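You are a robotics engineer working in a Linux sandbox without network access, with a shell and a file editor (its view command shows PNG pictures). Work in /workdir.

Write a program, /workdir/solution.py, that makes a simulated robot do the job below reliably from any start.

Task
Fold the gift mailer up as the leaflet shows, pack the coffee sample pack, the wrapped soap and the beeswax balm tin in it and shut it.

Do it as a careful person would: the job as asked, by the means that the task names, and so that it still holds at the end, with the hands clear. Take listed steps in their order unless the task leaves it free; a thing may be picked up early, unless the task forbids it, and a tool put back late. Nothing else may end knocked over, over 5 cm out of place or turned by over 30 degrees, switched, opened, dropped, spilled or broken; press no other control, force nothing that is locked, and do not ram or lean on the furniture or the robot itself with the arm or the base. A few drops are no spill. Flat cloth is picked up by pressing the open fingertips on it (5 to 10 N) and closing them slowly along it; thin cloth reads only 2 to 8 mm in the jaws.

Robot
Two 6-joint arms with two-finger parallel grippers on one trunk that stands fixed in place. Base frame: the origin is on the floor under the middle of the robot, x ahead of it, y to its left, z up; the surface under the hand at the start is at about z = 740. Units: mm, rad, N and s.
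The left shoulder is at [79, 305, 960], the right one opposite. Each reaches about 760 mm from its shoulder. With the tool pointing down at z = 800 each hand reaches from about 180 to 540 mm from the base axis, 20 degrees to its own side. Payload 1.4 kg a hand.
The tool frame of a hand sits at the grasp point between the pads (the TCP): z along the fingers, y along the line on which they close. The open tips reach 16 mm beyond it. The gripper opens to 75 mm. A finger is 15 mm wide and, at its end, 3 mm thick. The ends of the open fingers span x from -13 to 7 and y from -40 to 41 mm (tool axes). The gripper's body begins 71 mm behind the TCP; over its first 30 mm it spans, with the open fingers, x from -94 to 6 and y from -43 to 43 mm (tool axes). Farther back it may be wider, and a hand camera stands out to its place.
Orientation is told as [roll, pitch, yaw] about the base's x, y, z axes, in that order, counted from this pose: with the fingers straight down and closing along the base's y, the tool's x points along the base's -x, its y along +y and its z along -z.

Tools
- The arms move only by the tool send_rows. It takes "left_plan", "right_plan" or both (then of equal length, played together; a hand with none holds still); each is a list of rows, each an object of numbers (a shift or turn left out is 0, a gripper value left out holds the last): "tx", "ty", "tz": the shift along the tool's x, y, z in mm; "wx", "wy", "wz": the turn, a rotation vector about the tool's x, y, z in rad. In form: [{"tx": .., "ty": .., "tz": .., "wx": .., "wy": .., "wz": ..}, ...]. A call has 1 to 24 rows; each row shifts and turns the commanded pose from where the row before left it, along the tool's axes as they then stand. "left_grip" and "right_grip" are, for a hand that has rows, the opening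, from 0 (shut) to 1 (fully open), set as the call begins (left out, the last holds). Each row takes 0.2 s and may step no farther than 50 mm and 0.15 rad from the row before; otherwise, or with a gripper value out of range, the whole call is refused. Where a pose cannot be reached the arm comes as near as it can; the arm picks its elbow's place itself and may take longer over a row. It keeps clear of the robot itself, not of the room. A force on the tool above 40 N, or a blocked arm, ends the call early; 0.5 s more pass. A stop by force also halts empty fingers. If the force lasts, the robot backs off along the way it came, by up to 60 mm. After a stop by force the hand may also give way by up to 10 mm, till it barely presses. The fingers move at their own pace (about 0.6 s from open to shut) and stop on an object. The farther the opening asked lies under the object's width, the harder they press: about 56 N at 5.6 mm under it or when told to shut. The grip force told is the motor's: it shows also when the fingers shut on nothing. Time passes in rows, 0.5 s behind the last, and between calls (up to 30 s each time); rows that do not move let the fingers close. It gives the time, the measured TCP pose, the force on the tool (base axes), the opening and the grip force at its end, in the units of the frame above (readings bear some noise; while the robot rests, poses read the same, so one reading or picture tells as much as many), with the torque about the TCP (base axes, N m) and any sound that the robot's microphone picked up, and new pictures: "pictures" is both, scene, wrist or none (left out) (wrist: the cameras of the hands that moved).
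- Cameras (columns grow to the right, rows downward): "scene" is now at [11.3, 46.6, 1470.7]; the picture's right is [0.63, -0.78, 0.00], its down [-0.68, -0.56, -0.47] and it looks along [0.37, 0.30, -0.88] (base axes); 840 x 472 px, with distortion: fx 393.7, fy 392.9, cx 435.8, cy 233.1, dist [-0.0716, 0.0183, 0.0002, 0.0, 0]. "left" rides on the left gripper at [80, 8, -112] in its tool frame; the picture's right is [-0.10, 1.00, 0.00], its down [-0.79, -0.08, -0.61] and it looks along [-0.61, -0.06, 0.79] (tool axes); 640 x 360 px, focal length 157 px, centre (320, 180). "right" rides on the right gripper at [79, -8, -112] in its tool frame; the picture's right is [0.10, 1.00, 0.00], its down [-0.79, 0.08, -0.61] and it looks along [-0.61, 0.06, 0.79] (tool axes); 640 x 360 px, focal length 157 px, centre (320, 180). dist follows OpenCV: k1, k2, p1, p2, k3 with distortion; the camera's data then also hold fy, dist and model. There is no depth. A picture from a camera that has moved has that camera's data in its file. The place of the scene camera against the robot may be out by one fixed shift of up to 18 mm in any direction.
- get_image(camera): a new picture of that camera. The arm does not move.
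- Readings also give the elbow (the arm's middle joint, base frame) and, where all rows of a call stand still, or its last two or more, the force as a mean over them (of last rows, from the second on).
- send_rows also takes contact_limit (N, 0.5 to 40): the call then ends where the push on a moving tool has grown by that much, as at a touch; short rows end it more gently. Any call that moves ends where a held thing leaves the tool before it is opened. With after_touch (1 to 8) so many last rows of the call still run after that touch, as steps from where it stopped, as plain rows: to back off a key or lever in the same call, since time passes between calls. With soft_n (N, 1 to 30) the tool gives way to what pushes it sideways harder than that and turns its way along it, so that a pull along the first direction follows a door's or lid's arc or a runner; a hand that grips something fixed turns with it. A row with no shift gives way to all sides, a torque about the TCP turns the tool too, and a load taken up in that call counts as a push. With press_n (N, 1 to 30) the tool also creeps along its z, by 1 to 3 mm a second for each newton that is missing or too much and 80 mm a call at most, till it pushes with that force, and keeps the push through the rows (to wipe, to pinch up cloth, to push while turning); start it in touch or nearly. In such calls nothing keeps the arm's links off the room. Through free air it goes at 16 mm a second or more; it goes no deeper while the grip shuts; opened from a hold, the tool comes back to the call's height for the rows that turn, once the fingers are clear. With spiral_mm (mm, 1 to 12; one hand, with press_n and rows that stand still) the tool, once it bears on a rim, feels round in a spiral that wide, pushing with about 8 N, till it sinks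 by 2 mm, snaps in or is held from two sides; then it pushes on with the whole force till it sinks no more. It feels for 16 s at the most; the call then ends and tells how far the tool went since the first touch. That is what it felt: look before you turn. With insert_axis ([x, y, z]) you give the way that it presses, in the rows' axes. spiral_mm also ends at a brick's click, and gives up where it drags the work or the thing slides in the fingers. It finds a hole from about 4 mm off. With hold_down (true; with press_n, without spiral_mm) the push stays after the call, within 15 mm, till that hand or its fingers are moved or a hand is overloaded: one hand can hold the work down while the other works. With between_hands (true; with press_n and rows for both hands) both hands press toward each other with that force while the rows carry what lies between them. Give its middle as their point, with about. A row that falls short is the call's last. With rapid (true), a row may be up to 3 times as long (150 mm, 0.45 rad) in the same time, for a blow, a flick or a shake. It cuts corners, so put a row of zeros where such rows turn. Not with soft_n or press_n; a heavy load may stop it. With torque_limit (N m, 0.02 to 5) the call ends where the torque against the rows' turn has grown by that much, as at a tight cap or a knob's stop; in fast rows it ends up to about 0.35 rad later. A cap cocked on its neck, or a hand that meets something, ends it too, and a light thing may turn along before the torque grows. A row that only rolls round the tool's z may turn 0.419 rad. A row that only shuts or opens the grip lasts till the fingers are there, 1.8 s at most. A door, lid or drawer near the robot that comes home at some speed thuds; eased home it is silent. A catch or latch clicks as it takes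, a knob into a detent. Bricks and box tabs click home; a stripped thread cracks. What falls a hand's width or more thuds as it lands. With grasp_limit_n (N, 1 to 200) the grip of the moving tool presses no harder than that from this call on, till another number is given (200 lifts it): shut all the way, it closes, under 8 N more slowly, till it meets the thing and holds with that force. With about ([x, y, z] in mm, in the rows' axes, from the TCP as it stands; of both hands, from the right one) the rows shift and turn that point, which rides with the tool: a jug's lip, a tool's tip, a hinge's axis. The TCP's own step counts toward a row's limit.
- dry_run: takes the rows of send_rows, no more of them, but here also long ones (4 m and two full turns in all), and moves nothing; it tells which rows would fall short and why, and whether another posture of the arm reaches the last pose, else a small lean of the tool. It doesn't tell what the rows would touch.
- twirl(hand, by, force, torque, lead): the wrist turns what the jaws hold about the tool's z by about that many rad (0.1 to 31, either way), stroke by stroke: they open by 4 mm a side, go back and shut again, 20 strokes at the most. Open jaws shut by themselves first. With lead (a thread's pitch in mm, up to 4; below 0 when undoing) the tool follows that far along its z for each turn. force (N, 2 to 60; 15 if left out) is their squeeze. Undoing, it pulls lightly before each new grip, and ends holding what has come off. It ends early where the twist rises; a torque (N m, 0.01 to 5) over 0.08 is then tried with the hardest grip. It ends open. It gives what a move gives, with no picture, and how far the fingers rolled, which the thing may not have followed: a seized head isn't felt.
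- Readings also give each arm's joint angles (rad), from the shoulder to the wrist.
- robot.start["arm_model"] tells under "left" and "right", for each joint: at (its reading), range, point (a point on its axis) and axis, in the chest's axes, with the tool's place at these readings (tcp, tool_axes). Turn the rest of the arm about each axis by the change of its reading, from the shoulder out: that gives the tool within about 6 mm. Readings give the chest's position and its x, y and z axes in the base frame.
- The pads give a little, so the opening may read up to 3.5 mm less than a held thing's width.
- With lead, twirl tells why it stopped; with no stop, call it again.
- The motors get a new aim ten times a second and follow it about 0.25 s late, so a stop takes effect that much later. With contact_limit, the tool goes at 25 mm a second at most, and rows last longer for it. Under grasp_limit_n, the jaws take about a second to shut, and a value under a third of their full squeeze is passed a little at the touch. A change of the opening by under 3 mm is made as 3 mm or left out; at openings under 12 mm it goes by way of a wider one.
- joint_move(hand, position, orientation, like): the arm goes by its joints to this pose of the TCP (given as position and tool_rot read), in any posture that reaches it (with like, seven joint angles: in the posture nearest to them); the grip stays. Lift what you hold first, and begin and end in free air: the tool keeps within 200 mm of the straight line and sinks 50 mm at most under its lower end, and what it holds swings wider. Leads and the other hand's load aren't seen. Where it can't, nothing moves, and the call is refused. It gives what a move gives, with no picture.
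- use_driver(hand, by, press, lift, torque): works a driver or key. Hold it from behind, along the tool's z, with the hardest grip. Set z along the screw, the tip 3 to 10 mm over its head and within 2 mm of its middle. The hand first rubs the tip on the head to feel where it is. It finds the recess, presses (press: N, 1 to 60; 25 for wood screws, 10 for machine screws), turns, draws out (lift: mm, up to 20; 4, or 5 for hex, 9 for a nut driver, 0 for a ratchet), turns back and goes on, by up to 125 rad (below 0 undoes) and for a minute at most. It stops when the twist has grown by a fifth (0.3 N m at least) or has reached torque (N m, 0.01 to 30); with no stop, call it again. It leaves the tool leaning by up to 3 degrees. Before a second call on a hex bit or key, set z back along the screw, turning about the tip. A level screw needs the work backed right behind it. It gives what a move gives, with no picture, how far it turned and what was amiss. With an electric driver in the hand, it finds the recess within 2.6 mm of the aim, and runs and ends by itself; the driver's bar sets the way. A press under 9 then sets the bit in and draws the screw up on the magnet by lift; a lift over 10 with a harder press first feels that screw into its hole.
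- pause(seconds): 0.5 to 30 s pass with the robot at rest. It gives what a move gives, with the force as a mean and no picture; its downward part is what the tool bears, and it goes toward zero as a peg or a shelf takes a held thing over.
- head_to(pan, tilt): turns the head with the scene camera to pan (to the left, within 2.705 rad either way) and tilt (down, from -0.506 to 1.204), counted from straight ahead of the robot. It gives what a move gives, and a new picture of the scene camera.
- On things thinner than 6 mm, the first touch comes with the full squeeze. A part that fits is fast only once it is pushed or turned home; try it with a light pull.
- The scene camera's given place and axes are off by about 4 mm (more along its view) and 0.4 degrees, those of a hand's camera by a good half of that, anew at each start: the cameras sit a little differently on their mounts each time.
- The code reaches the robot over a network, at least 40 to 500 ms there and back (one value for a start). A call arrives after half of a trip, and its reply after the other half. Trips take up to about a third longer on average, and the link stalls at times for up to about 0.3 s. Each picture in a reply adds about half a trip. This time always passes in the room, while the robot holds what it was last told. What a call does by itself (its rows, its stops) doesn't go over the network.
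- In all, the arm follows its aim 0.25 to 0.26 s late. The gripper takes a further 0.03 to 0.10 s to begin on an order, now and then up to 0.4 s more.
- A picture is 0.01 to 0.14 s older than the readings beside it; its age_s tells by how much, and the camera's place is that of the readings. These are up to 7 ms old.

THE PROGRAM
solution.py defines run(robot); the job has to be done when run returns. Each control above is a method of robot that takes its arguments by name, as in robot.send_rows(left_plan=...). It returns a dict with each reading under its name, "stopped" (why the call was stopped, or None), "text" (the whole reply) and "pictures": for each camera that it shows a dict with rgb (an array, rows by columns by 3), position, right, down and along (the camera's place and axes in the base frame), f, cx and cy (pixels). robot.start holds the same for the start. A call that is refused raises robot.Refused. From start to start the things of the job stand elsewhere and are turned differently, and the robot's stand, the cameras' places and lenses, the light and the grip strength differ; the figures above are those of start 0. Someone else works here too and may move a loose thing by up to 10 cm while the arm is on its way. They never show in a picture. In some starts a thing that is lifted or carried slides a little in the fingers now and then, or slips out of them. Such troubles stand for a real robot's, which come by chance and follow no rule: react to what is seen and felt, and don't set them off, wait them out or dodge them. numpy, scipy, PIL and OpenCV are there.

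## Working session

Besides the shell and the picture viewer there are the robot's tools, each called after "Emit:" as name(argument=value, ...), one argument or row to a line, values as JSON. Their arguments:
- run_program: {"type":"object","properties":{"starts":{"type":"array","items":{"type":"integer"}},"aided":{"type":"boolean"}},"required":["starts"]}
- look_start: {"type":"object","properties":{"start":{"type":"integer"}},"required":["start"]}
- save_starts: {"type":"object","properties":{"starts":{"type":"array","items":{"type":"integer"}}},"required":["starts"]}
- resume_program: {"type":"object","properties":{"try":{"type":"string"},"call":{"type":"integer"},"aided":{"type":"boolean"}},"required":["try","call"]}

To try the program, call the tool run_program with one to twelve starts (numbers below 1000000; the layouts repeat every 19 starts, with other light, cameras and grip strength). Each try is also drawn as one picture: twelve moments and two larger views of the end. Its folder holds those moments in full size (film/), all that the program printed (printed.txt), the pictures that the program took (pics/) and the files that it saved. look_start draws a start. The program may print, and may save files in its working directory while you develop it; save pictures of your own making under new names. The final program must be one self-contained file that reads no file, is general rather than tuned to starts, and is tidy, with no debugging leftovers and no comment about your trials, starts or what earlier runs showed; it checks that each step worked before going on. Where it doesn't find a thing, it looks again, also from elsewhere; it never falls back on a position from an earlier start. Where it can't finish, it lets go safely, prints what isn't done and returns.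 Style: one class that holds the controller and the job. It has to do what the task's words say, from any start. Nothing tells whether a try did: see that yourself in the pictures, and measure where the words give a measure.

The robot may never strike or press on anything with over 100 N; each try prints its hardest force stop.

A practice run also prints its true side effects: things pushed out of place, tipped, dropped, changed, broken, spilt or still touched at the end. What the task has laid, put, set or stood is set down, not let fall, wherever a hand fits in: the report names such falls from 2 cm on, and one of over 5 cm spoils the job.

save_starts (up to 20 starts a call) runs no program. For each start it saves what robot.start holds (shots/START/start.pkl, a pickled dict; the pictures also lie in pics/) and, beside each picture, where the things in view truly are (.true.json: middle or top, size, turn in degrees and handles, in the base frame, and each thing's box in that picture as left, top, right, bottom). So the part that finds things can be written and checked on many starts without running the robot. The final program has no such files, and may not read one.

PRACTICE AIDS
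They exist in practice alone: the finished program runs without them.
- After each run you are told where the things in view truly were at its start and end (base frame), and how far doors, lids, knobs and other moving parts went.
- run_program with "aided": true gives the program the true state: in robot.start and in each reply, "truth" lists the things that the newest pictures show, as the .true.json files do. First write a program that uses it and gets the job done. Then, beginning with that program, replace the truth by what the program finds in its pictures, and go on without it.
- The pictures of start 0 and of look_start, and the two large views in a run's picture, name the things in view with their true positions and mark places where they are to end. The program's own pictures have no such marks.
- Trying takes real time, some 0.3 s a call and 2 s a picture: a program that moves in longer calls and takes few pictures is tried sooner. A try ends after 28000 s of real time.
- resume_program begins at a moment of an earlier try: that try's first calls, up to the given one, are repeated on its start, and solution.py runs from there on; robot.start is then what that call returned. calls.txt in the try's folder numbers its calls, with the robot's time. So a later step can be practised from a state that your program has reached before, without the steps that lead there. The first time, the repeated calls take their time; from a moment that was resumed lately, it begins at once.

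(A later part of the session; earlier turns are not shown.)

```bash
cd /workdir && cat src/g_fold.py src/y_job.py src/dev.py y/run.py mk.py
```

```text
    # ---- Folding the tray

    def hold(self, hand, point, tool, force=(0, 0, -16)):
        """Presses a fingertip on the mailer to keep it in place."""
        self.move(hand, (point + (0, -70, 170), tool), (point + 90 * UP, tool), grip=0)
        self.look(hand)
        self.move(hand, (point + 18 * UP, tool))
        self.move(hand, (point + 2 * UP, tool), (point, tool, -4 * UP), (point, tool, force), step=8)

    def unhold(self, hand, point, tool):
        self.move(hand, (point, tool, -4 * UP), (point + 5 * UP, tool), (point + 90 * UP, tool),
                  (point + (0, -70, 170), tool), step=25)

    def prise(self, crease, x):
        """Lifts a flap off the table: one fingertip presses on its crease, the other grips its edge and rocks it up."""
        (_, y), (end, _) = PANELS[crease][1:3]
        width = max(end * (v - y) for _, v in PANELS[crease][3])
        point, opening = vec(x, y - 7 * end, CARD), width + 15

        def tool(lean):
            return attitude(180, 0, -end * lean)

        pad = -end * opening / 2
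        self.move('left', (point + 90 * UP, tool(-3)), pad=pad, grip=opening, grasp_limit_n=200)
        self.look('left')
        self.steer('left', point + 8 * UP, tool(-3), pad=pad, step=25)
        self.move('left', (point + 2 * UP, tool(-3)), (point, tool(-3), -15 * UP), pad=pad, step=8)
        self.grip('left', 0, 18)
        self.wait(.6)
        if not width - 6 < self.reading['left_opening'] < width + 11:
            raise Setback(f'the edge of the {crease} is not in the fingers')
        pad = -end * self.reading['left_opening'] / 2
        point = vec(*self.tip('left', pad)[:2], CARD)
        self.expect(crease, 21, 8)
        self.move('left', *[(point, tool(lean), -18 * UP) for lean in np.linspace(0, 48, 15)], pad=pad)
        self.wait(4)
        self.move('left', (point + UP, tool(48)), pad=pad, grip=72, grasp_limit_n=200)
        self.move('left', (point + 30 * UP, tool(48)), (point + 90 * UP, tool(0)), pad=pad)
        self.look('left', shift=5)

    def raise_walls(self):
        """The right hand folds the front wall over and keeps it down while the left hand does so with the back wall."""
        def way(end, angle, radius, lean, push=0., height=0.):
            return (arc(-30 * end, end, angle, radius) + height * UP, attitude(180, 0, end * lean),
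                    push * vec(0, -end * sin(angle), cos(angle)))

        def front(*values):
            return [way(-1, *value) for value in values]

        def back(*values):
            return [way(1, *value) for value in values]

        holder = vec(-15, 10, CARD), attitude(180, -5, 35)
        self.hold('left', *holder)
        self.move('right', *front((3, 75, 45, 0, 70)), grip=0)
        self.look('right')
        self.steer('right', *way(-1, 3, 75, 45), step=25, within=2)
        self.expect('front wall', 140, 4)
        self.move('right', *front((6, 47, 45), (20, 44, 45, 1), (40, 43, 45, 2), (60, 43, 45, 2.5), (80, 43, 45, 3),
                                  (100, 43, 48, 4), (120, 43, 52, 4.5), (135, 43, 56, 5)), step=15)
        point, tool, _ = way(-1, 139, 42, 58)
        self.move('right', (point, tool, (0, 3, -6)), (point, tool, (0, 4, -11)), step=10)
        self.unhold('left', *holder)
        for ear in ('left front ear', 'right front ear'):
            self.expect(ear, -8, 5)
        self.move('left', *back((1, 218, 42, 0, 70)), grip=0)
        self.look('left', shift=4)
        self.steer('left', *way(1, 1, 218, 45), step=25, within=2)
        self.move('left', *back((1.5, 189, 45), (10, 185, 45), (30, 178, 45, .5), (50, 172, 45, .7), (70, 166, 45, 1)),
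                  step=25)
        self.wait(2)
        self.move('left', *back((50, 172, 45, .5), (30, 178, 50), (3, 170, 60)), step=25)
        self.move('left', *back((4, 100, 60), (7, 42, 60, .5)), step=20)
        self.move('left', *back((25, 42, 60, 1.5), (45, 42, 60, 2.5), (60, 42, 55, 3), (80, 42, 45, 3.5),
                                (100, 42, 40, 4.5), (120, 42, 35, 5), (135, 42, 35, 6), (140, 42, 35, 8)), step=15)
        self.wait(8)
        self.move('left', *back((125, 42, 35, 3), (100, 42, 40, 1), (70, 42, 45), (55, 60, 45), (45, 120, 45)), step=25)
        self.move('right', *front((135, 42, 56, 4), (110, 43, 50, 1.5), (65, 43, 45), (65, 110, 45)), step=25)
        for crease, angle in (('front wall', 82), ('back wall', 78), ('left front ear', 0), ('right front ear', 0)):
            self.expect(crease, angle, 5)
        for crease in ('lid', 'tuck flap'):
            self.doubt(crease, 3)

    # ---- The job

    def get_ready(self):
        self.park()
        self.note(self.robot.head_to(pan=.25, tilt=1.05))
        shot = self.shoot('scene')
        self.expect('box', (380, 180, 0), 1)
        if self.search_mailer(shot, np.arange(-180, 180, 4), 300) < .6:
            raise Setback('the mailer is not to be seen')
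        self.balance(shot)
        self.map_table(shot)

    def withdraw(self):
        """Lets go of whatever the hands touch and takes them up and away."""
        for hand in HANDS:
            tip, tool, opening = self.tip(hand), self.tool(hand), self.reading[hand + '_opening']
            self.play({hand: [self.joints(hand)]}, step=15)
            if self.reading[hand + '_grip_force'] > 3 and opening > 1:
                self.grip(hand, min(opening + 16, 75))
            out = tip - 70 * tool[:, 2] + 10 * UP
            commands = [self.command(hand, point, tool) for point in (out, vec(*out[:2], max(out[2], 190)))]
            path = [q for q, room in commands if room > 0]
            if path and tip[2] < 220:
                self.play({hand: path}, step=25)

    def attempt(self, what, stage, action, least):
        """Does a step till its creases stand at these angles at least."""
        for _ in range(4):
            try:
                self.bring(stage)
                action()
            except Setback as setback:
                print(f'Trying again to {what}: {setback}.')
                self.withdraw()
            self.survey(list(least))
            if all(self[crease] > angle for crease, angle in least.items()):
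                return
        raise Setback(f'could not {what}')

    def steps(self):
        yield 'prise up the front wall', 'walls', lambda: self.prise('front wall', -30), {'front wall': 11}
        yield 'prise up the tuck flap', 'walls', lambda: self.prise('tuck flap', -20), {'tuck flap': 15}
        yield 'raise the walls', 'walls', self.raise_walls, {'front wall': 70, 'back wall': 70}

import pickle, base64, time, traceback
np.set_printoptions(precision=1, suppress=True, linewidth=200)
def short(n): return ''.join(w[0] for w in n.split())
class Counter:
    def __init__(s,r,n=0): s.r=r;s.n=n;s.start=r.start;s.Refused=r.Refused;s.truth={};s.log=[];s.ways=[];s.see(r.start);s.last=None
    def see(s,d):
        s.fresh={t['name'].replace('gift mailer ',''):t for t in d.get('truth',[])};s.truth.update(s.fresh)
    def __getattr__(s,k):
        f=getattr(s.r,k)
        def g(**kw):
            d=f(**kw);s.n+=1
            if d.get('pictures'): s.see(d);s.last=d
            x=[l for l in d['text'].split('\n') if not l.startswith(('t:','left_','right_','chest','head','stops so far')) and 'joints allow' not in l and 'picture' not in l and 'camera' not in l]
            if x and k!='get_image': print('!!',s.n,[l[:110] for l in x])
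            return d
        return g
class Dev(MailerJob):
    stage=''
    def true_box(s):
        T=s.robot.fresh
        if 'gift mailer' not in T: return None
        PV={n:PANELS[n][1] for n in('front wall','back wall','left outer wall','right outer wall') if n in T}
        A=np.array([(0,0)]+list(PV.values()),float);B=np.array([T['gift mailer']['centre'][:2]]+[T[n]['pivot'][:2] for n in PV],float)
        a=A-A.mean(0);c=B-B.mean(0)
        y=np.degrees(np.arctan2((a[:,0]*c[:,1]-a[:,1]*c[:,0]).sum(),(a*c).sum())) if len(A)>3 else T['gift mailer']['yaw']
        return np.r_[B.mean(0)-turned(UP,y)[:2,:2]@A.mean(0),y]
    def tstr(s,full=False):
        b=s.true_box();T=s.robot.fresh;o=''
        if b is not None:
            e=s['box']-b;e[2]=(e[2]+180)%360-180;o=f"box {b.round()} err {e}"+(f" tilt {T['gift mailer']['tilt']}" if T['gift mailer']['tilt'] else '')
        return o+' '+' '.join(f"{short(n)}={T[n]['now']:.0f}"+(f"({s[n]:.0f})" if abs(T[n]['now']-s[n])>3 else '') for n in CREASES if n in T and (abs(T[n]['now']-s[n])>3 or full and abs(T[n]['now'])>2))
    def shoot(s,name):
        sh=MailerJob.shoot(s,name);p=dict(s.robot.last['pictures'][name]);p['rgb']=cv2.imencode('.png',p['rgb'])[1]
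        s.robot.log.append(dict(n=s.robot.n,stage=s.stage,name=name,picture=p,truth=s.robot.fresh,box=s.true_box(),state=s.state.copy(),cov=s.covariance.astype(np.float32),cast=dict(getattr(s,'cast',{})),reading={k:v for k,v in s.reading.items() if k not in('pictures','truth','arm_model')}))
        return sh
    def check(s,name):
        st={k:v for k,v in s.__dict__.items() if k not in('robot','reading','panel_map')}
        pickle.dump((s.robot.n,st),open(f'ck_{name}.pkl','wb'));print('== checkpoint',name,s.robot.n,s.tstr(True))
exec(DEVX)
def run(robot):
    if STATE:
        n,st=pickle.loads(base64.b64decode(STATE));j=Dev.__new__(Dev);j.__dict__.update(st);j.robot=Counter(robot,n);j.reading=robot.start;j.trace_blank()
    else: j=Dev(Counter(robot))
    try: main(j)
    except Exception: print(traceback.format_exc()[-900:])
    finally: pickle.dump(j.robot.log,open('log.pkl','wb'));pickle.dump(j.robot.ways,open('ways.pkl','wb'))
def _look(s,*c,**k):
    try: return MailerJob.look(s,*c,**k)
    finally: print(' look',s.robot.n,*[x[0] for x in c],f'{s.share:.2f}',s.tstr())
def _survey(s,*a):
    try: return MailerJob.survey(s,*a)
    finally:
        d=max(np.linalg.norm(s.forward(h,s.joints(h))[0]-s.forward(h,s.aim[h])[0]) for h in HANDS)
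        print(' survey',s.robot.n,f'{s.share:.2f}',s.tstr(True),f'DRIFT {d:.0f}' if d>12 else '')
def _explain(s,*a): s.share=MailerJob.explain(s,*a);return s.share
def _solve(s,hand,*way,pad=0.):
    s.robot.ways.append((s.stage,s.robot.n,hand,way,pad));return MailerJob.solve(s,hand,*way,pad=pad)
Dev.look=_look;Dev.survey=_survey;Dev.explain=_explain;Dev.solve=_solve;Dev.share=0;Dev.done=-1
def main(j):
    try:
        if j.done<0: j.get_ready();j.done=0
        for i,st in enumerate(j.steps()):
            if i<j.done or i>=STOP: continue
            j.stage=st[0];j.attempt(*st);j.done=i+1;j.check(str(i+1))
    except Setback as e: print('NOT DONE',e)
"""mk.py exp.py STOP [run ckname] -> dev solution.py"""
import sys,glob,base64,pickle
s=''.join(open(f).read() for f in sorted(glob.glob('src/[a-y]_*.py')))
st=''
if len(sys.argv)>3:
    f=glob.glob(f'runs/{sys.argv[3]}*/ck_{sys.argv[4]}.pkl')[0];b=open(f,'rb').read();st=base64.b64encode(b).decode();print(f.split('/')[1],'call',pickle.loads(b)[0])
open('solution.py','w').write(s+f'\nSTOP={sys.argv[2]}\nSTATE={st!r}\n'+open('src/dev.py').read().replace('exec(DEVX)',open(sys.argv[1]).read()))
compile(open('solution.py').read(),'solution.py','exec')
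```

```bash
cd /workdir && cat x/common.py x/sides.py x/pack.py
```

```text
def homes(j):
    b=j.box.copy();j.box=vec(0,0,0)
    j.play({'left':[j.solve('left',(300,420,240),attitude(200,-20,-8))],'right':[j.solve('right',(300,-330,240),attitude(180,-20,0))]});j.box=b
def rad(a): return np.radians(a)
def edge_grip(j,hand,P,att,lim=18,N=15,w=68):
    """P: point 7 inside the crease; att(a): attitude with +y pad inner"""
    j.move(hand,(P+[0,0,50],att(-3)),(P+[0,0,3],att(-3)),pad=j.sg*w/2,grip=w,step=25,grasp_limit_n=200,say=False)
    M=P-att(-3)[:,1]*j.sg*w/2
    j.move(hand,(M,att(-3),(0,0,-N)),step=8,say=False)
    j.move(hand,(M,att(-3),(0,0,-N)),grip=0,grasp_limit_n=lim,say=False);j.wait(.6)
    w=j.reading[hand+'_opening'];print('edge grip',w,j.reading[hand+'_grip_force']);return w
def rock(j,hand,P,att,top=48,N=18,sg=1,hold=4,**kw):
    j.sg=sg;w=edge_grip(j,hand,P,att,**kw);P=j.tip(hand,sg*w/2);P[2]=CARD
    j.move(hand,*[(P,att(a),(0,0,-N)) for a in np.linspace(-3,top,16)[1:]],pad=sg*w/2,say=False);j.pic();print(' rocked',j.tstr(),j.reading[hand+'_opening'])
    if hold: j.wait(hold)
    j.move(hand,(P+[0,0,1],att(top)),pad=sg*w/2,grip=72,grasp_limit_n=200,say=False)
    j.move(hand,(P+[0,0,30],att(top)),(P+[0,0,70],att(0)),pad=sg*w/2,say=False);j.pic();print(' rest',j.tstr());j.cheat()

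def arm_bearing(hand,w): return np.degrees(np.arctan2(w[1]-(300 if hand=='left' else -300),w[0]-60))
def reaching(j,hand,p):
    w=j.to_world(p);b=arm_bearing(hand,w);r=np.hypot(w[0]-60,w[1]-(300 if hand=='left' else -300))
    l=np.clip((r-420)/5,5,45);b-=j.box[2]
    return attitude(b+(180 if l<30 else 90 if hand=='left' else -90),-l*np.cos(rad(b)),-l*np.sin(rad(b)))
def park(j,hand,z=200):
    b=j.box.copy();j.box=vec(0,0,0)
    q=j.solve('left',(300,420,240),attitude(200,-20,-8)) if hand=='left' else j.solve('right',(300,-330,240),attitude(180,-20,0))
    j.box=b;j.play({hand:[q]})
def spin(j,goal,N=6):
    C=vec(0,45,0)
    for it in range(5):
        j.cheat();b0=j.box.copy();g=np.array(goal,float);c0=j.to_world(C)[:2];j.box=g;c1=j.to_world(C)[:2];j.box=b0
        d=(g[2]-b0[2]+180)%360-180
        if abs(d)<6 and np.linalg.norm(c1-c0)<15: return
        n=np.ceil(abs(d)/65+1e-6);d/=n;c1=c0+(c1-c0)/n
        G=np.array([(x,y,CARD) for x in range(-190,191,10) for y in range(-90,235,10)],float)
        m=np.zeros((600,600),np.uint8)
        for P in PANELS.values(): cv2.fillPoly(m,[np.int32(np.array(P[3])+300)],1)
        m=cv2.erode(m,np.ones((25,25),np.uint8));G=G[m[G[:,1].astype(int)+300,G[:,0].astype(int)+300]>0]
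        u=yawed(90-b0[2]-d/2)[:,0];v=np.cross(UP,u)
        P={h:G[np.argmin(np.linalg.norm(G-C-s*u*125,axis=1))] for h,s in(('left',1),('right',-1))}
        def at(f):
            y=b0[2]+f*d;return np.r_[c0+f*(c1-c0)-(yawed(y)@C)[:2],y]
        R={h:reaching(j,h,P[h]) for h in HANDS}
        j.play({h:[j.solve(h,P[h]+[0,0,z],R[h]) for z in(70,4)] for h in HANDS},grips={h:0 for h in HANDS})
        j.play({h:[j.solve(h,P[h],R[h],(0,0,-N))] for h in HANDS},step=8)
        path={h:[] for h in HANDS}
        for f in np.linspace(0,1,10):
            for h in HANDS:
                j.box=at(f+.01);w=j.to_world(P[h]);j.box=at(f);v=j.to_box(w)-P[h];v*=.6*N/np.linalg.norm(v)
                path[h].append(j.solve(h,P[h],yawed(-f*d)@R[h] if 0 else reaching(j,h,P[h]),(v[0],v[1],-N)))
        j.play(path,step=15);print('spin',P,[j.tip(h)-P[h] for h in HANDS],'want',j.box,end=' ')
        j.play({h:[j.solve(h,P[h]+[0,0,z],reaching(j,h,P[h])) for z in(4,70)] for h in HANDS},step=20);homes(j);j.pic();print(j.tstr())
def hold(j,hand,P,R,N=22,back=0,side=0):
    P=vec(*P,CARD);j.held=(hand,P,R)
    j.move(hand,(P+[0,-70,170],R),(P+[0,0,90]-R[:,2]*back,R),(P+[0,0,18],R),grip=0,say=False)
    j.move(hand,(P+[0,0,2],R),(P,R,(0,0,-4)),(P,R,(side,0,-N)),step=8)
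def unhold(j,back=0):
    hand,P,R=j.held
    j.move(hand,(P,R,(0,0,-4)),(P+[0,0,4],R),(P+[0,0,6]-R[:,2]*back,R),(P+[0,0,90]-R[:,2]*back,R),(P+[0,-70,170],R),step=25,say=False)
def arc(pivot,out,cam):
    pivot=vec(*pivot,1.35);out=vec(*out,0)
    def way(a,r,lean,F=0,dz=0):
        c,s=np.cos(rad(a)),np.sin(rad(a))
        return pivot+r*(c*out+s*UP)+dz*UP,attitude(cam,*(lean*out[:2])),F*(c*UP-s*out)
    return way
def carry(j,goal,hand='left',cam=180):
    j.cheat();a=j.angles['front wall'] if j.angles['front wall']>60 else 86
    P=arc((-35 if cam==180 else 35,-49),(0,-1),0)(a,24,0)[0];R=attitude(cam,0,a-90)
    j.move(hand,(P+[0,0,190],R),(P+[0,0,50],R),(P,R),grip=40,say=False)
    j.move(hand,(P,R),grip=0,grasp_limit_n=25,say=False);j.wait(.8);print('pinch',j.reading[hand+'_opening'])
    b0=j.box.copy();path=[]
    for f in np.linspace(0,1,8):
        j.box=b0+f*(np.array(goal)-b0);path.append(j.solve(hand,P+[0,0,3*(f<1)],R))
    j.play({hand:path},step=25)
    j.move(hand,(P,R),grip=40,grasp_limit_n=200,say=False);j.move(hand,(P+[0,0,60],R),(P+[0,-30,190],R),say=False)
def hands(s): return ('right','left') if s>0 else ('left','right')
def A(s,lx,ly): return attitude(270,s*lx,-ly)
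def rock_side(j,s,hand,top=40):
    j.cheat()
    # tool y is along -x of the box when the camera looks to the front
    sg=-1 if (A(s,0,0)[:,1]@vec(s,0,0))>0 else 1
    rock(j,hand,vec(s*141.5,-31,CARD),lambda a:rotation(vec(0,1,0),-s*rad(a))@A(s,0,8),top=top,sg=sg,w=68,hold=3)
def ear_way(j,s,e):
    def way(th,g,lx,ly,F=0,dz=0,r=34):
        y=e*50.5;c,n=np.cos(rad(th)),np.sin(rad(th))
        return vec(s*(85+r*c+g*n),y-e*(r*n-g*c),11+dz),A(s,lx,ly),F*vec(-s*n,-e*c,0)
    return way
def ears(j,s):
    h,o=hands(s);j.cheat()
    hold(j,o,(-s*30,-3),A(-s,12,27),N=16)
    w=ear_way(j,s,-1)
    def go(*ways):
        j.move(h,*ways,step=12,say=False);j.pic(h);print(j.tip(h)-ways[-1][0],j.force(h).round(),j.tstr())
    j.move(h,w(0,30,48,7,dz=90),w(0,30,48,7),grip=0,step=30,say=False)
    j.move(h,w(0,19,48,9),w(30,9,48,12,.7),w(60,5,45,15,1),step=12,say=False)
    go(w(90,4,42,15,1.1),w(115,6,42,15,1.2),w(137,8,42,15,1.3));j.wait(5)
    j.move(h,w(115,6,42,15,1),w(85,6,42,15),w(60,12,45,15),w(40,12,45,15,r=60),step=25,say=False)
    w=ear_way(j,s,1)
    j.move(h,w(0,-10,48,8,dz=5,r=75),w(0,26,48,5,r=70),w(0,26,48,5),step=30,say=False)
    j.move(h,w(0,13,48,5),w(30,8,48,12,.7),w(60,7,45,22,1),step=12,say=False)
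    go(w(90,4,42,30,1.1,r=33),w(115,4,40,34,1.3,r=32),w(140,5,40,36,1.5,r=32));j.wait(5)
    j.move(h,w(115,4,40,32,1,r=32),w(85,6,42,30,r=32),w(60,14,45,25),w(40,14,45,20,r=60),w(40,14,45,20,dz=80,r=80),step=25,say=False)
    unhold(j);homes(j);j.pic();print(j.tstr())
def chain(s,al,be,ga,r,out=0):
    e=lambda a:vec(s*np.cos(rad(a)),0,np.sin(rad(a)));p=al+be+ga
    return vec(s*88.2,0,1.35)+53.2*e(al)+6.7*e(al+be)+r*e(p)+out*e(p-90)
def chain_way(s,al,be,ga,r,k=.0022):
    M=lambda a:k*min(a,14+.4*(a-14))*1000
    P=chain(s,al,be,ga,r,2);a=(P-chain(s,0,0,0,-59.9))*(s,0,1);b=(P-chain(s,al,be,ga,0))*(s,0,1)
    f=np.linalg.solve([[-a[2],a[0]],[-b[2],b[0]]],[M(al),M(ga)]) if be+ga>20 else (0,.3)
    return P,vec(s*f[0],0,f[1])
def lift_flap(j,s,N=9.5):
    h,o=hands(s);j.cheat()
    hold(j,o,(-s*30,-3),A(-s,12,27),N=16,side=s*3.5)
    sg=1 if A(s,0,0)[:,1]@vec(s,0,0)>0 else -1     # +pad is outward
    y=vec(0,-15,0);X=lambda x,z:vec(s*x,0,z)+y;F=lambda x,z:vec(s*x,0,z)
    R=A(s,15,4);pad=20*sg
    def way(a,t,n,r=110): c,z=np.cos(rad(a)),np.sin(rad(a));return X(88.2+r*c,r*z),A(s,15,4+a/6),F(-t*c-n*z,-t*z+n*c)
    j.move(h,(X(210,90),R),(X(210,4),R),grip=40,pad=pad,step=30,say=False)
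    j.move(h,(X(210,1),R,F(0,-3)),(X(200,1),R,F(-5,-3)),(X(200,1),R,F(-N,-2.5)),pad=pad,step=8);x0=j.tip(h,pad)[0]
    for ways in ([(X(200,2),R,F(-N,-.5)),way(4,N,.3),way(9,N,.5),way(16,N-1,.5,109),way(26,N-2,.3,107)],):
        j.move(h,*ways,pad=pad,step=8,say=False);j.pic(h);print(j.tip(h,pad)-ways[-1][0],j.force(h).round(),j.tstr()[:16],j.tstr().split('rbe')[-1] if s>0 else j.tstr())
    j.wait(2);p=j.tip(h,pad)
    j.move(h,(X(s*p[0]+10,p[2]),A(s,15,12)),(X(215,p[2]),A(s,15,15)),(X(255,130),A(s,25,15)),pad=pad,step=25,say=False);j.pic(h);print(j.tstr())
    unhold(j);homes(j);j.pic()
def roll(j,s):
    h,o=hands(s);sg=1 if A(s,0,0)[:,1]@vec(s,0,0)>0 else -1
    y=vec(0,-22,0);X=lambda x,z:vec(s*x,0,z)+y;F=lambda x,z:vec(s*x,0,z)
    def W(al,fi,r,lx,ly,n,t=0): p=rad(al+fi);return chain(s,al,fi*.7,fi*.3,r,2)+(0,-18,0),A(s,lx,ly),F(-n*np.sin(p)+t*np.cos(p),n*np.cos(p)+t*np.sin(p))
    def go(*w,**k): j.move(h,*w,say=False,**k);j.pic(h);print(j.tip(h,k.get('pad',0))-w[-1][0],j.force(h).round(),j.reading[h+'_opening'],j.tstr().split('lfe')[0],j.tstr().split('lbe')[-1])
    j.move(h,(X(235,130),A(s,30,15)),(X(230,40),A(s,35,15)),(X(215,10),A(s,45,15)),pad=-3*sg,grip=0,step=30,say=False)
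    go((X(182,10),A(s,45,15)),W(20,26,36,45,15,.7),W(50,28,38,42,18,1),W(75,30,38,35,28,1.2),W(90,35,36,32,34,1.8),pad=-3*sg,step=15)
    go(W(90,55,35,28,38,2.7),pad=-28*sg,grip=50,step=10)
    go(W(90,75,35,26,40,3.5),W(90,92,35,22,40,3.7,.5),pad=-28*sg,step=10)
    roll2(j,s)
def roll2(j,s):
    h,o=hands(s);sg=1 if A(s,0,0)[:,1]@vec(s,0,0)>0 else -1;F=lambda x,z:vec(s*x,0,z)
    def go(*w,**k): j.move(h,*w,say=False,**k);j.pic(h);print(j.tip(h,k.get('pad',0))-w[-1][0],j.force(h).round(),j.reading[h+'_opening'],j.tstr().split('lfe')[0],j.tstr().split('lbe')[-1])
    for op,x,z,l,n in((46,94,34,10,4.5),(39,92,25,3,4.5),(28,91,15,0,4.5)):
        go((vec(s*x,(15-z)*.6,z),A(s,l,40),F(-1,-n)),pad=op/2*sg,grip=op,step=8)
    j.move(h,(vec(s*85,0,10),A(s,0,40),F(0,-5)),grip=0,grasp_limit_n=20,step=8);j.wait(1);j.wallx=j.tip(h)[0];j.pic(h);print(j.tstr(),j.reading[h+'_opening'],j.reading[h+'_grip_force'])
    j.move(h,(vec(s*85,0,14),A(s,0,40)),grip=24,grasp_limit_n=200,say=False);j.pic(h);print(j.tstr())
def lid_way(s,a,b=None,x=60,back=0):
    d,lean=(110,55) if s>0 else (92,64)
    T=lambda a:rotation(vec(1,0,0),rad(a-90));R=T(b or a)@attitude(0,-s*lean,0)
    return vec(0,49,1.35)+T(a)@vec(-s*x,0,d)-R[:,2]*back,R
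def hold_lid(j,s,top=93,N=6):
    h,o=hands(s);a=j.angles['back wall']
    j.move(o,lid_way(s,a,93,back=100),lid_way(s,a,90),grip=66,step=30,say=False)
    j.move(o,lid_way(s,top-5,top),step=15,say=False)
    j.move(o,lid_way(s,top),grip=0,grasp_limit_n=200,say=False);j.wait(.5)
    j.move(o,lid_way(s,top)+(vec(0,0,-N),),step=8);j.pic(o);print(j.tstr())
def free_lid(j,s):
    h,o=hands(s)
    j.move(o,lid_way(s,92),grip=60,say=False);j.move(o,lid_way(s,92,back=100),say=False)
def seat(j,s):
    h,o=hands(s);F=lambda n:vec(0,.25*n,-n);R=A(s,0,35)
    for dx,n in ((-2.5,14),(-5,18),(0,18)):
        P=vec(j.wallx+s*dx,-20,56)
        j.move(h,(P+(0,-5,20),R),say=False);j.move(h,(P+(0,0,8),R),grip=0,say=False)
        j.move(h,(P,R,F(2)),(P,R,F(n)),step=8,say=False);t=j.reading['text'];j.wait(.5);j.pic(h);print(n,j.tip(h),j.tstr())
        t+=j.reading['text'];j.move(h,(P,R,F(2)),(P+(0,-5,20),R),step=12,say=False)
        if 'click' in t: break
    j.move(h,(vec(s*120,-60,150),R),(vec(s*200,-40,200),A(s,10,30)),say=False)
def expect(j,**k):
    for n in j.angles:
        if short(n) in k: j.angles[n]=k[short(n)]
def take_lid(j,s,N=6):
    h,o=hands(s);a=j.angles['back wall']
    j.move(o,lid_way(s,a,97,back=100),lid_way(s,a+3,92,back=50),grip=60,step=30)
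    j.steer(o,*lid_way(s,a+5,90),step=20)
    j.move(o,lid_way(s,90),grip=0,grasp_limit_n=200,step=8);j.wait(.5);expect(j,bw=89,l=3)
    j.steer(o,*lid_way(s,92),vec(0,0,-N),step=8,within=3);j.pic(o);print(j.tstr(),j.reading[o+'_opening']);j.cheat()
def drop_lid(j,s):
    h,o=hands(s)
    j.move(o,lid_way(s,92));j.grip(o,60);j.move(o,lid_way(s,90,96,back=100))
def ears2(j,s):
    h,o=hands(s)
    w=ear_way(j,s,-1)
    def go(*ways):
        j.move(h,*ways,step=12,say=False);j.pic(h);print(j.tip(h)-ways[-1][0],j.force(h).round(),j.tstr())
    j.move(h,w(0,30,48,7,dz=90),w(0,30,48,7),grip=0,step=30,say=False)
    j.move(h,w(0,19,48,9),w(30,9,48,12,.7),w(60,5,45,15,1),step=12,say=False)
    go(w(90,4,42,15,1.1),w(115,6,42,15,1.2),w(140,8,42,15,1.3));j.wait(5)
    j.move(h,w(115,6,42,15,1),w(85,6,42,15),w(60,12,45,15),w(40,12,45,15,r=60),step=25,say=False)
    w=ear_way(j,s,1)
    j.move(h,w(0,-10,48,8,dz=5,r=75),w(0,26,48,5,r=70),w(0,26,48,5),step=30,say=False)
    j.move(h,w(0,13,48,5),w(30,8,48,12,.7),w(60,7,45,22,1),step=12,say=False)
    go(w(90,4,42,33,1.1,r=33),w(115,4,40,40,1.3,r=32),w(140,5,40,44,1.5,r=32));j.wait(5)
    j.move(h,w(115,4,40,40,1,r=32),w(85,6,42,33,r=32),w(60,14,45,25),w(40,14,45,20,r=60),w(40,14,45,20,dz=80,r=80),step=25,say=False);j.pic(h);print(j.tstr())
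def side(j,s):
    h,o=hands(s);sg=1 if A(s,0,0)[:,1]@vec(s,0,0)>0 else -1
    X=lambda x,z:vec(s*x,0,z);F=lambda x,z:vec(s*x,0,z)
    def W(al,fi,r,lx,ly,n,t=0): p=rad(al+fi);return chain(s,al,fi*.7,fi*.3,r,2)+(0,-16,0),A(s,lx,ly),F(-n*np.sin(p)+t*np.cos(p),n*np.cos(p)+t*np.sin(p))
    def go(*w,**k): j.move(h,*w,say=False,**k);j.pic(h);print(j.tip(h,k.get('pad',0))-w[-1][0],j.force(h).round(),j.reading[h+'_opening'],j.tstr())
    j.move(h,(X(235,130),A(s,30,15)),(X(230,40),A(s,40,15)),pad=-3*sg,grip=0,step=30)
    j.steer(h,X(222,8),A(s,50,15),pad=-3*sg)
    P,R=lid_way(s,92);j.steer(o,P+[0,0,32],R,step=10,within=3)
    j.move(h,(X(186,8),A(s,50,15)),(X(186,25),A(s,48,15)),pad=-3*sg,step=15)
    j.move(o,(P,R),(P,R,(0,0,-3)),(P,R,(0,0,-6)),step=10);j.pic(h);print(j.tstr());j.cheat();expect(j,bw=89,l=3)
    go(W(20,10,36,45,15,.7),W(50,16,38,42,18,1),W(75,20,38,35,28,1.2),W(90,30,36,32,34,1.8),pad=-3*sg,step=15)
    go(W(90,55,35,28,38,2.5),pad=-28*sg,grip=50,step=10)
    go(W(90,75,35,26,40,2.8),W(90,92,35,22,40,2.8,.5),pad=-28*sg,step=10)
    for op,x,y,z,l,n in((46,94,-4,38,10,2.5),(39,92,2,28,3,2),(28,91,6,22,0,1.2)):
        j.steer(h,vec(s*x,y,z),A(s,l,38),F(-1,-n),pad=op/2*sg,grip=op,step=8,within=4,most=2,tries=2);j.pic(h);print(j.tstr())
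    j.check('straddle%d'%s)
def lock(j,s):
    h,o=hands(s);R=A(s,0,38)
    def say(t): j.pic(h);print(t,j.tstr(),j.tip(h),j.reading[h+'_opening'],j.reading[h+'_grip_force'])
    P=vec(s*85.5,8,24);c=j.clicks
    for op in (9.2,8.9,8.6,9.):
        j.steer(h,P,R,vec(0,0,-.7),step=8,within=3)
        j.grip(h,op);say('pinch')
        j.move(h,(P-(0,0,10),R,(0,3,-14)),step=8);j.wait(1.5);say('drag')
        if j.clicks>c: break
        j.move(h,(j.tip(h),R),step=12);j.grip(h,14)
    P=j.tip(h);j.move(h,(P,R),step=12);j.grip(h,24)
    j.move(h,(P-R[:,2]*110,R),(vec(s*150,-60,200),A(s,10,30)),step=25);say('out')
def shift(j,goal,s=1):
    h,o=hands(s);take_lid(j,s);b0=j.box.copy();path=[];P,R=lid_way(s,91)
    for f in np.linspace(0,1,6):
        j.box=b0+f*(np.array(goal)-b0);path.append(j.solve(o,P+[0,0,4],R))
    j.play({o:path},step=25);j.steer(o,P,R);drop_lid(j,s);homes(j);j.pic();j.cheat()
def room(j,h,P,R):
    try: q=MailerJob.solve(j,h,P,R)
    except Unfinished: return -1
    return min(j.platform_gap(h,q)-15,j.inverse(h,*j.forward(h,q)[:2])[1])
def pack(j,name,width,along,slot,lean_in,h='right',lean=36,N=20,up=2):
    t=j.T()[name];p=j.to_box(t['centre']);b=t['yaw']+along-j.box[2];P=vec(p[0],p[1],15)
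    att=lambda b:attitude(b,lean*np.cos(rad(b)),lean*np.sin(rad(b)))
    R=att(max(b+np.arange(0,360,15 if along==999 else 180),key=lambda b:min(room(j,h,P+[0,0,z],att(b)) for z in(0,110))))
    j.move(h,(P+[0,0,110],R),grip=min(75,width+22));j.pic(h,'pick');j.steer(h,P+[0,0,25],R,step=20);j.steer(h,P,R,step=10)
    j.move(h,(P-[0,0,8],R),(P-[0,0,8],R,(0,0,-4)),step=6);z=j.tip(h)[2];print('touch',j.tip(h)-P,z);P[2]=z+up;j.move(h,(P+[0,0,3],R));j.steer(h,P,R,within=1)
    w=j.grip(h,0,N);j.wait(.6);print(name,j.reading[h+'_opening'],j.reading[h+'_grip_force']);w=j.reading[h+'_opening']
    R2=A(1,lean_in,lean);Q=vec(*slot,7+up+(up>2)*3+width/2*np.sin(rad(abs(lean_in))))
    j.move(h,(P+[0,0,20],R),step=10);j.pic(h,'up');j.move(h,(P+[0,0,75],R),step=20);R3=A(1,lean_in,46);j.move(h,(Q+[0,-60,75],R3),step=25);j.pic(h,'over');j.steer(h,Q+[0,-6,62],R3,step=15);j.move(h,(Q+[0,-2,25],A(1,lean_in,40)),step=15)
    j.steer(h,Q+[0,0,2],R2,step=10,most=1.5);j.grip(h,w+7);j.pic(h,'set')
    j.move(h,(Q+[0,-6,25],R2),(Q+[0,-25,65],R3),(Q+[0,-80,120],R3),step=15);homes(j);j.pic();j.cheat()
    print(j.tstr(),*[(n[:5],j.to_box(t['centre']).round(),t['yaw']-round(j.box[2]),t['tilt']) for n,t in j.T().items() if n.split()[-1] in('pack','soap','tin')])
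```

```bash
cd /workdir && cat x/close.py; echo -----; cat x/e.py x/rock.py x/s.py; echo ----; cat tk.py off.py t18.py; ls runs | tail -8
```

```text
def spring(j,h,P):
    _,_,pts,ax=j.forward(h,j.joints(h));L=np.cross(ax,j.to_world(P)-pts)@yawed(j.box[2])
    return np.linalg.inv(L.T@(L/STIFFNESS[:,None])/1000)
def fold(j,h,way,angles,axis,hold=None,pad=0,most=3.5,extra=None,share=1,cam=None,**k):
    o=[x for x in HANDS if x!=h][0];extra=np.zeros(3) if extra is None else extra;last=angles[0]
    for a in angles:
        P,R,F=way(a);extra=rotation(axis,rad(a-last))@extra;last=a
        p={h:[j.solve(h,P,R,F+extra,pad=pad)]}
        if hold: p[o]=[j.solve(o,hold[0],hold[1],hold[2]-share*(F+extra)*(1,1,0))]
        for _ in range(3):
            if j.play(p,step=12,**k): break
        e=P-j.tip(h,pad);j.pic(cam or h);print(a,'err',e,'F',F+extra,'hold',j.tip(o)-hold[0] if hold else '',' '.join(t for t in j.tstr().split() if t[0] not in'rl' or t[:2] in('l=',) or t[:3] in('rlw','llw')))
        extra=extra+.8*spring(j,h,P)@e;extra*=min(1,most/np.linalg.norm(extra))
    return extra
def tuck_way(s,t,lid=0,r=30,x=40,back=0,lean=48,bw=90):
    Ra,sh=panel_frames({'back wall':bw,'lid':lid,'tuck flap':t})['tuck flap']
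    R=rotation(vec(1,0,0),rad(bw+lid+t-90))@attitude(90+90*s,-s*lean,0)
    return Ra@vec(-s*x,196.8+r,1.35)+sh-R[:,2]*back,R
def take_tuck(j,s,N=6):
    h,o=hands(s);t=j.angles['tuck flap'];l=j.angles['lid']+j.angles['back wall']-90
    j.move(o,tuck_way(s,t,l,back=90),grip=50,step=30);j.steer(o,*tuck_way(s,t,l,r=24),step=20)
    j.grip(o,0);j.wait(.5);P,R=tuck_way(s,t,0,r=24)
    j.steer(o,P,R,vec(0,0,-N),step=8,within=3);j.pic(o);print(j.tstr(),j.reading[o+'_opening']);j.cheat()
    return P,R,vec(0,0,-N)
def drop_tuck(j,s,hold):
    h,o=hands(s);P,R,_=hold
    j.move(o,(P,R));j.grip(o,40);j.move(o,(P-R[:,2]*90,R))
def wing(j,s,hold,top=150,z=98,r=31,lean=60):
    h,o=hands(s)
    def W(w,g=4,F=None,r=r):
        c,n=np.cos(rad(w)),np.sin(rad(w));F=1.5+w/90 if F is None else F
        return vec(s*(77.5+r*c+g*n),48-r*n+g*c,z),yawed(-s*np.clip(w-110,0,40)/2)@attitude(90-90*s,s*(lean+np.clip(w-100,0,40)*.3),0),F*vec(-s*n,-c,0)
    P,R,_=W(0,20)
    j.move(h,(P-R[:,2]*70,R),(P,R),grip=0,step=30);j.steer(h,W(0,14)[0],R)
    fold(j,h,W,[8,20,35,50,65,80,95,110,125,138,top,top],vec(0,0,-s),hold);j.wait(4)
    j.move(h,W(125,F=1.5),W(100,F=.3),W(85,8,0),W(85,20,0),step=15)
    j.move(hands(s)[1],hold);j.move(h,(W(85,20)[0]-R[:,2]*60,R),step=30);j.pic(h);print(j.tstr())
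def on(panel,ang,x,y,g=0):
    Ra,sh=panel_frames(dict({'back wall':90},**ang))[panel];return Ra@vec(x,y,-g)+sh,Ra[:,2]
def duet(j,steps,most=3,extra=None,cam='right',reps=3,within=3.5,hold=None,**k):
    """steps: list of {hand:(P,R,F)}"""
    extra=extra or {h:np.zeros(3) for h in HANDS}
    for st in steps:
      for rep in range(reps):
        p={h:[j.solve(h,P,R,F+extra[h])] for h,(P,R,F) in st.items()};worst=0
        if hold: p[hold[0]]=[j.solve(hold[0],hold[1],hold[2],hold[3]-sum(F+extra[h] for h,(P,R,F) in st.items())*(1,1,0))]
        for _ in range(3):
            if j.play(p,step=12,**k): break
        j.pic(cam);out=[]
        for h,(P,R,F) in st.items():
            e=P-j.tip(h);worst=max(worst,np.linalg.norm(e));out+=[h[0],e,F+extra[h]];extra[h]=extra[h]+.7*spring(j,h,P)@e;extra[h]*=min(1,most/max(1e-6,np.linalg.norm(extra[h])))
        print(*out,' '.join(t for t in j.tstr().split() if t[0] not in'rl' or t[:2] in('l=',) or t[:3] in('rlw','llw')))
        if worst<within: break
    return extra
def corner(l,t,phi,w,N=0,M=0,up=0,slack=0,x=0,lean=42):
    """middle between the tips when both touch the corner"""
    T=rotation(vec(1,0,0),rad(phi));C,nl=on('lid',{'lid':l},x,196.8+1.35);nt=rotation(vec(1,0,0),rad(t))@nl
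    rho=(w-slack)*np.cos(rad(l-phi))/np.sin(rad(t)) if t>90 else (w-slack)*np.cos(rad(l-phi))
    front=C+rho*np.cross(nt,vec(1,0,0))
    return front+T@vec(0,w/2,2+up),T@attitude(0,lean,0),N*nt+M*nl
def crease_tuck(j,hold,top=118,w=36):
    W=lambda t,up=0,F=None:corner(2,t,4,w,min(1.5+(t-25)/10,2.9+t/45) if F is None else F,up=up,slack=5 if t<100 else 2,x=25)
    P,R,_=W(22);P=P+(0,16,4);j.move('right',(P+[80,0,5],R),(P,R),grip=w,step=25);j.steer('right',P-(0,6,0),R)
    duet(j,[{'right':W(t)} for t in(30,40,50,60,70,80,90,100,110,top,top)],hold=('left',*hold),within=2.5);j.wait(3)
    j.move('right',W(95,F=2.5),W(70,F=.3),W(58,8,0),step=15);j.move('left',hold)
    P,R,_=W(58,14);j.move('right',(P,R),(P+[90,0,20],R),step=30);j.pic('right');print(j.tstr())
def follow(j,h,way,knots,pad=0.,lead=7,boost=3.,most=2.,within=2.,hold=None,cam=None,**k):
    S=np.concatenate([np.linspace(a,b,30) for a,b in zip(knots,knots[1:])]);W=[way(*s) for s in S];P=np.array([w[0] for w in W])
    run=np.r_[0,np.cumsum(np.linalg.norm(np.diff(P,axis=0),axis=1))];pt=lambda d:np.array([np.interp(d,run,c) for c in P.T])
    at=0;push=0;side=np.zeros(3);stall=0
    for it in range(int(run[-1]/lead*3)+6):
        goal=min(at+lead,run[-1]);p,R,F=way(*[np.interp(goal,run,c) for c in S.T]);D=pt(goal)-pt(goal-3);D/=np.linalg.norm(D)
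        F=F+push*D+side;pl={h:[j.solve(h,p,R,F,pad=pad)]}
        if hold: pl[hold[0]]=[j.solve(hold[0],hold[1],hold[2],hold[3]-.5*F*(1,1,0))]
        for _ in range(3):
            if j.play(pl,step=12,**k): break
        tip=j.tip(h,pad);e=p-tip;short=e@D;now=goal-short;e=e-short*D
        j.pic(cam or h);print(f'{goal:.0f}/{run[-1]:.0f} short {short:.1f} e',e,f'push {push:.1f}',side,' '.join(t for t in j.tstr().split() if t[0] not in'rl' or t[:2] in('l=',)))
        if now>run[-1]-within: return True
        stall=stall+1 if push>=boost and now<at+1 else 0
        if stall>1: break
        push=np.clip(push+.15*short,-1,boost);side=side+.5*spring(j,h,p)@e;side*=min(1,most/np.linalg.norm(side));at=max(now,0)
    return False
def straddle(l,t,phi,Mt,Ml,w=31):
    rho=w*np.cos(rad(l-phi))/np.sin(rad(t));a=w*np.sin(rad(l-phi))-rho*np.cos(rad(t));N=Mt/rho
    return corner(l,t,phi,w,N,max(0,(Ml-N*(rho+95*np.cos(rad(t))))/(95-a)))
def shut(j,w=31):
    j.cheat();t=j.angles['tuck flap']
    P,R=vec(-85,-5,56),A(-1,30,22)
    j.move('left',(P+[-50,-30,120],R),(P+[0,0,25],R),grip=0,step=30);j.steer('left',P+[0,0,8],R)
    j.move('left',(P,R,(0,0,-3)),(P,R,(2,0,-14)),step=8);hold=('left',P,R,vec(2,0,-14));j.pic('left');print(j.tip('left'),j.tstr());j.hold=hold
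    P,R,_=corner(0,t,4,40,up=12,slack=8);j.steer('right',P,R,grip=40)
    follow(j,'right',lambda t,N:corner(0,t,4,40,N,0,slack=8),[(66,0),(80,1),(95,2.8),(111,4.3)],hold=hold);j.grip('right',w)
    j.check('ready');shut2(j)
def shut2(j,w=31):
    hold=j.hold
    follow(j,'right',straddle,[(1,112,4,150,20),(15,112,8,150,60),(45,112,25,150,110),(67,110,40,145,145)],hold=hold)
    j.check('in');print('rear tip',j.tip('right',-w/2))
    def rear(l,phi,F):
        P,n=on('lid',{'lid':l},0,101.9+70,3);R=rotation(vec(1,0,0),rad(phi))@attitude(0,42,0);return P,R,F*n
    j.move('right',rear(68,30,2.5),rear(69,15,3),pad=-w/2,step=8);j.pic('right');print(j.tstr())
    follow(j,'right',rear,[(69,15,3),(78,0,5),(90,-8,7)],pad=-w/2,hold=hold,boost=6)
    j.move('right',rear(91,-8,12),pad=-w/2,step=8);j.wait(8);j.pic('right');print(j.tstr())
    P,R,_=rear(90,-8,0);j.move('right',(P,R),(P+[0,0,20],R),(P+[60,0,90],R),pad=-w/2,step=12);j.pic('right');print(j.tstr())
    _,P,R,_=hold;j.move('left',(P,R),(P+[0,0,20],R),(P+[-50,-30,120],R),step=15)
    homes(j);j.wait(10);j.pic();print(j.tstr())
-----
def crack(j,s,N=15):
    h='left';j.cheat();sg=-1 if (A(s,0,0)[:,1]@vec(s,0,0))>0 else 1
    att=lambda a:rotation(vec(0,1,0),-s*rad(a))@A(s,0,24);w=72;pad=sg*w/2
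    P=vec(s*141.5,-4,CARD)
    j.move(h,(P+[s*30,-40,200],att(-10)),(P+[0,0,70],att(-3)),pad=pad,grip=w,step=30,grasp_limit_n=200)
    j.steer(h,P+[0,0,6],att(-3),pad=pad,step=20)
    M=P-att(-3)[:,1]*pad
    j.move(h,(M-[0,0,1],att(-3)),(M,att(-3),(0,0,-4)),(M,att(-3),(0,0,-N)),step=8);print(j.tip(h,pad),j.tip(h,-pad))
    j.move(h,(M,att(-3),(0,0,-N)),grip=0,grasp_limit_n=18);j.wait(.6)
    w=j.reading[h+'_opening'];pad=sg*w/2;P=j.tip(h,pad);print('grip',w,P,j.tip(h,-pad));P[2]=CARD
    j.move(h,*[(P,att(a),(0,0,-N-2)) for a in np.linspace(-3,39,15)[1:]],pad=pad);j.pic(h);print(' rocked',j.tstr(),j.reading[h+'_opening'],j.tip(h,pad))
    j.wait(3)
    j.move(h,(P+[0,0,1],att(39)),pad=pad,grip=72,grasp_limit_n=200)
    j.move(h,(P+[0,0,30],att(39)),(P+[0,0,70],att(10)),(P+[s*30,-40,200],att(-10)),pad=pad);homes(j);j.pic();print(' rest',j.tstr())
def main(j):
    carry(j,(410,215,-83));homes(j);j.pic();j.check('B');expect(j,fw=85,bw=78,tf=26)
    crack(j,1);crack(j,-1);j.check('cracked')
    ears(j,1);ears(j,-1);j.check('ears')
def rock(j,hand,x=-30,lim=7,N=12,top=40,y=-42,w=68,l0=-3,step=30,N0=10):
    j.cheat();j.quiet=True
    R=lambda a:attitude(180,0,a)
    P=vec(x,y,CARD)
    j.move(hand,(P+[0,0,40],R(l0)),(P+[0,0,3],R(l0)),pad=w/2,grip=w,step=25,grasp_limit_n=200)
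    j.move(hand,(P+[0,-w/2,-1.7],R(l0),(0,0,-N0)),step=8)
    j.move(hand,(P+[0,-w/2,-1.7],R(l0),(0,0,-N0)),grip=0,grasp_limit_n=lim);j.wait(.6)
    w=j.reading[hand+'_opening'];P=j.tip(hand,w/2);P[2]=CARD;print('V',lim,N,y,l0,'w',w,j.reading[hand+'_grip_force'],P,end=' | ')
    j.move(hand,*[(P,R(a),(0,0,-N)) for a in np.linspace(l0,top,7)[1:]],pad=w/2,step=step);j.pic();print(j.tstr(),j.reading[hand+'_opening'],j.reading[hand+'_grip_force'],end=' | ')
    j.move(hand,(P+[0,0,1],R(top)),pad=w/2,grip=75,grasp_limit_n=200)
    j.move(hand,(P+[0,0,30],R(top)),(P+[0,0,60],R(0)),pad=w/2);j.pic();print(j.tstr())
    j.cheat();return j.angles['front wall']>5
def main(j):
    j.offset=OFF17
    homes(j);j.pic()
    for kw in(dict(lim=7,N=20,y=-31,w=75,l0=-1,N0=16),dict(lim=7,N=12),dict(lim=12,N=20,y=-31,w=75,l0=-2,N0=24),dict(lim=15,N=15,N0=15),dict(lim=25,N=20,N0=20)):
        if rock(j,'left',**kw): break
    j.check('rock')
import re
def main(j):
    homes(j);j.box=vec(0,0,0);out=[]
    j.play({'left':[j.solve('left',(250,620,240),attitude(240,-10,-15))]})
    for r,z,l,lat in((350,3,0,0),(450,3,0,0),(480,100,10,0),(450,3,25,0),(520,3,25,0),(520,100,25,0),(600,3,40,0),(600,100,40,0),(520,3,25,30),(520,100,25,30),(380,100,0,0),(300,200,0,0)):
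        def Q(b):
            u=yawed(b)[:,0];v=yawed(b)[:,1];L=-l*u+lat*v
            return j.solve('right',vec(60,-300,z)+r*u,attitude(b+(180 if not lat else 200),L[0],L[1]))
        qs=[j.aim['right'],Q(20)]+[Q(b) for b in np.arange(50,116,3)]
        poses=[j.forward('right',q)[:2] for q in qs];rows=[]
        for (a,A),(b,B) in zip(poses,poses[1:]): rows.append(dict(zip(('tx','ty','tz','wx','wy','wz'),map(float,np.r_[A.T@(b-a),rotvec(A.T@B)]))))
        d=j.robot.r.dry_run(right_plan=rows);m=re.search(r'row (\d+): ([^;]*)',d['text'])
        k=int(m.group(1)) if m else None
        print(r,z,l,lat,(np.degrees(qs[k][0]).round(),m.group(2),np.degrees(qs[k][1:4]).round()) if m else d['text'][-200:])
----
"""tracker test helpers"""
from off import *
import time
from mont import mont
OFF17={'left':[.43,-1.3,1.55,-1.1,1.88,1.2],'right':[-.18,.16,.74,-.93,.42,1.48]}
def short(n): return ''.join(w[0] for w in n.split())
def truth(d,ang):
    T={t['name'].replace('gift mailer ',''):t for t in d.get('truth',[])}
    for n in CREASES:
        if n in T: ang[n]=T[n]['now']
    if 'gift mailer' not in T: return None
    PV={n:PANELS[n][1] for n in('front wall','back wall','left outer wall','right outer wall') if n in T}
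    A=np.array([(0,0)]+list(PV.values()),float);B=np.array([T['gift mailer']['centre'][:2]]+[T[n]['pivot'][:2] for n in PV],float)
    a=A-A.mean(0);c=B-B.mean(0)
    y=np.degrees(np.arctan2((a[:,0]*c[:,1]-a[:,1]*c[:,0]).sum(),(a*c).sum())) if len(A)>3 else T['gift mailer']['yaw']
    return np.r_[B.mean(0)-turned(UP,y)[:2,:2]@A.mean(0),y,T['gift mailer']['tilt']]
def draw(j,shot,k=2,crop=True):
    cam=j.corrected(shot);e=j.edges(cam);im=cv2.resize(shot['rgb'][...,::-1],None,fx=k,fy=k,interpolation=cv2.INTER_CUBIC)
    if len(e['weight']):
        ev=j.evidence(cam,e,np.arange(-1.5,1.6,.5)).max(1)
        for p,v in zip(e['pixels'],ev): cv2.circle(im,np.int32(np.round(((p+.5)*k-.5)*8)),8,(0,255,0) if v>.3 else (0,0,255),-1,cv2.LINE_AA,3)
    for c in cv2.findContours(cv2.resize(shot['hidden'],None,fx=k,fy=k),1,2)[0]: cv2.polylines(im,[c],True,(255,200,0),1)
    if crop and shot['name']=='scene':
        c=(project(cam,j.to_world((0,40,30)))[0]*k).astype(int);c=np.clip(c,(160*k,90*k),(im.shape[1]-160*k,im.shape[0]-90*k))
        im=cv2.resize(im[c[1]-90*k:c[1]+90*k,c[0]-160*k:c[0]+160*k],None,fx=2,fy=2)
    return im
def log(r): return pickle.load(open(glob.glob(f'/workdir/runs/{r}*/log.pkl')[0],'rb'))
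def load(r,s=None):
    return pickle.load(open(sorted(glob.glob(f'/workdir/runs/{r}_start{"*" if s is None else s}/log.pkl'))[0],'rb'))
def restore(e,j=None):
    """job and shot as they stood at a logged picture"""
    j=j or job(17);j.reading=e['reading'];j.state=e['state'].copy();j.covariance=e['cov'].astype(float);j.cast=dict(e['cast'])
    p=dict(e['picture']);p['rgb']=cv2.imdecode(p['rgb'],1);return j,j.develop(e['name'],p)
"""offline MailerJob"""
import glob,pickle
_s=''.join(open(f).read() for f in sorted(glob.glob('/workdir/src/[a-y]_*.py')))
exec(_s)
np.set_printoptions(precision=1,suppress=True,linewidth=200)
class FakeRobot:
    def __init__(s,n=17): s.start=pickle.load(open(f'/workdir/shots/{n}/start.pkl','rb'))
def job(n=17): return MailerJob(FakeRobot(n))
from tk import *
L=load('081',1)
for e in L:
    if 95<e['n']<150: print(e['n'],e['name'],end='; ')
ims=[]
for n in (25,100,147,149,163):
    e=[x for x in L if x['n']==n][0];j,sh=restore(e);j.doubt('box',(3,3,2));print(n,j.fit([sh]),j['front wall'],j['tuck flap']);ims.append(draw(j,sh))
mont(ims,'v/a.png',2,.6)
080_start4
080_start5
080_start6
080_start7
080_start8
080_start9
081_start1
081_start5
```

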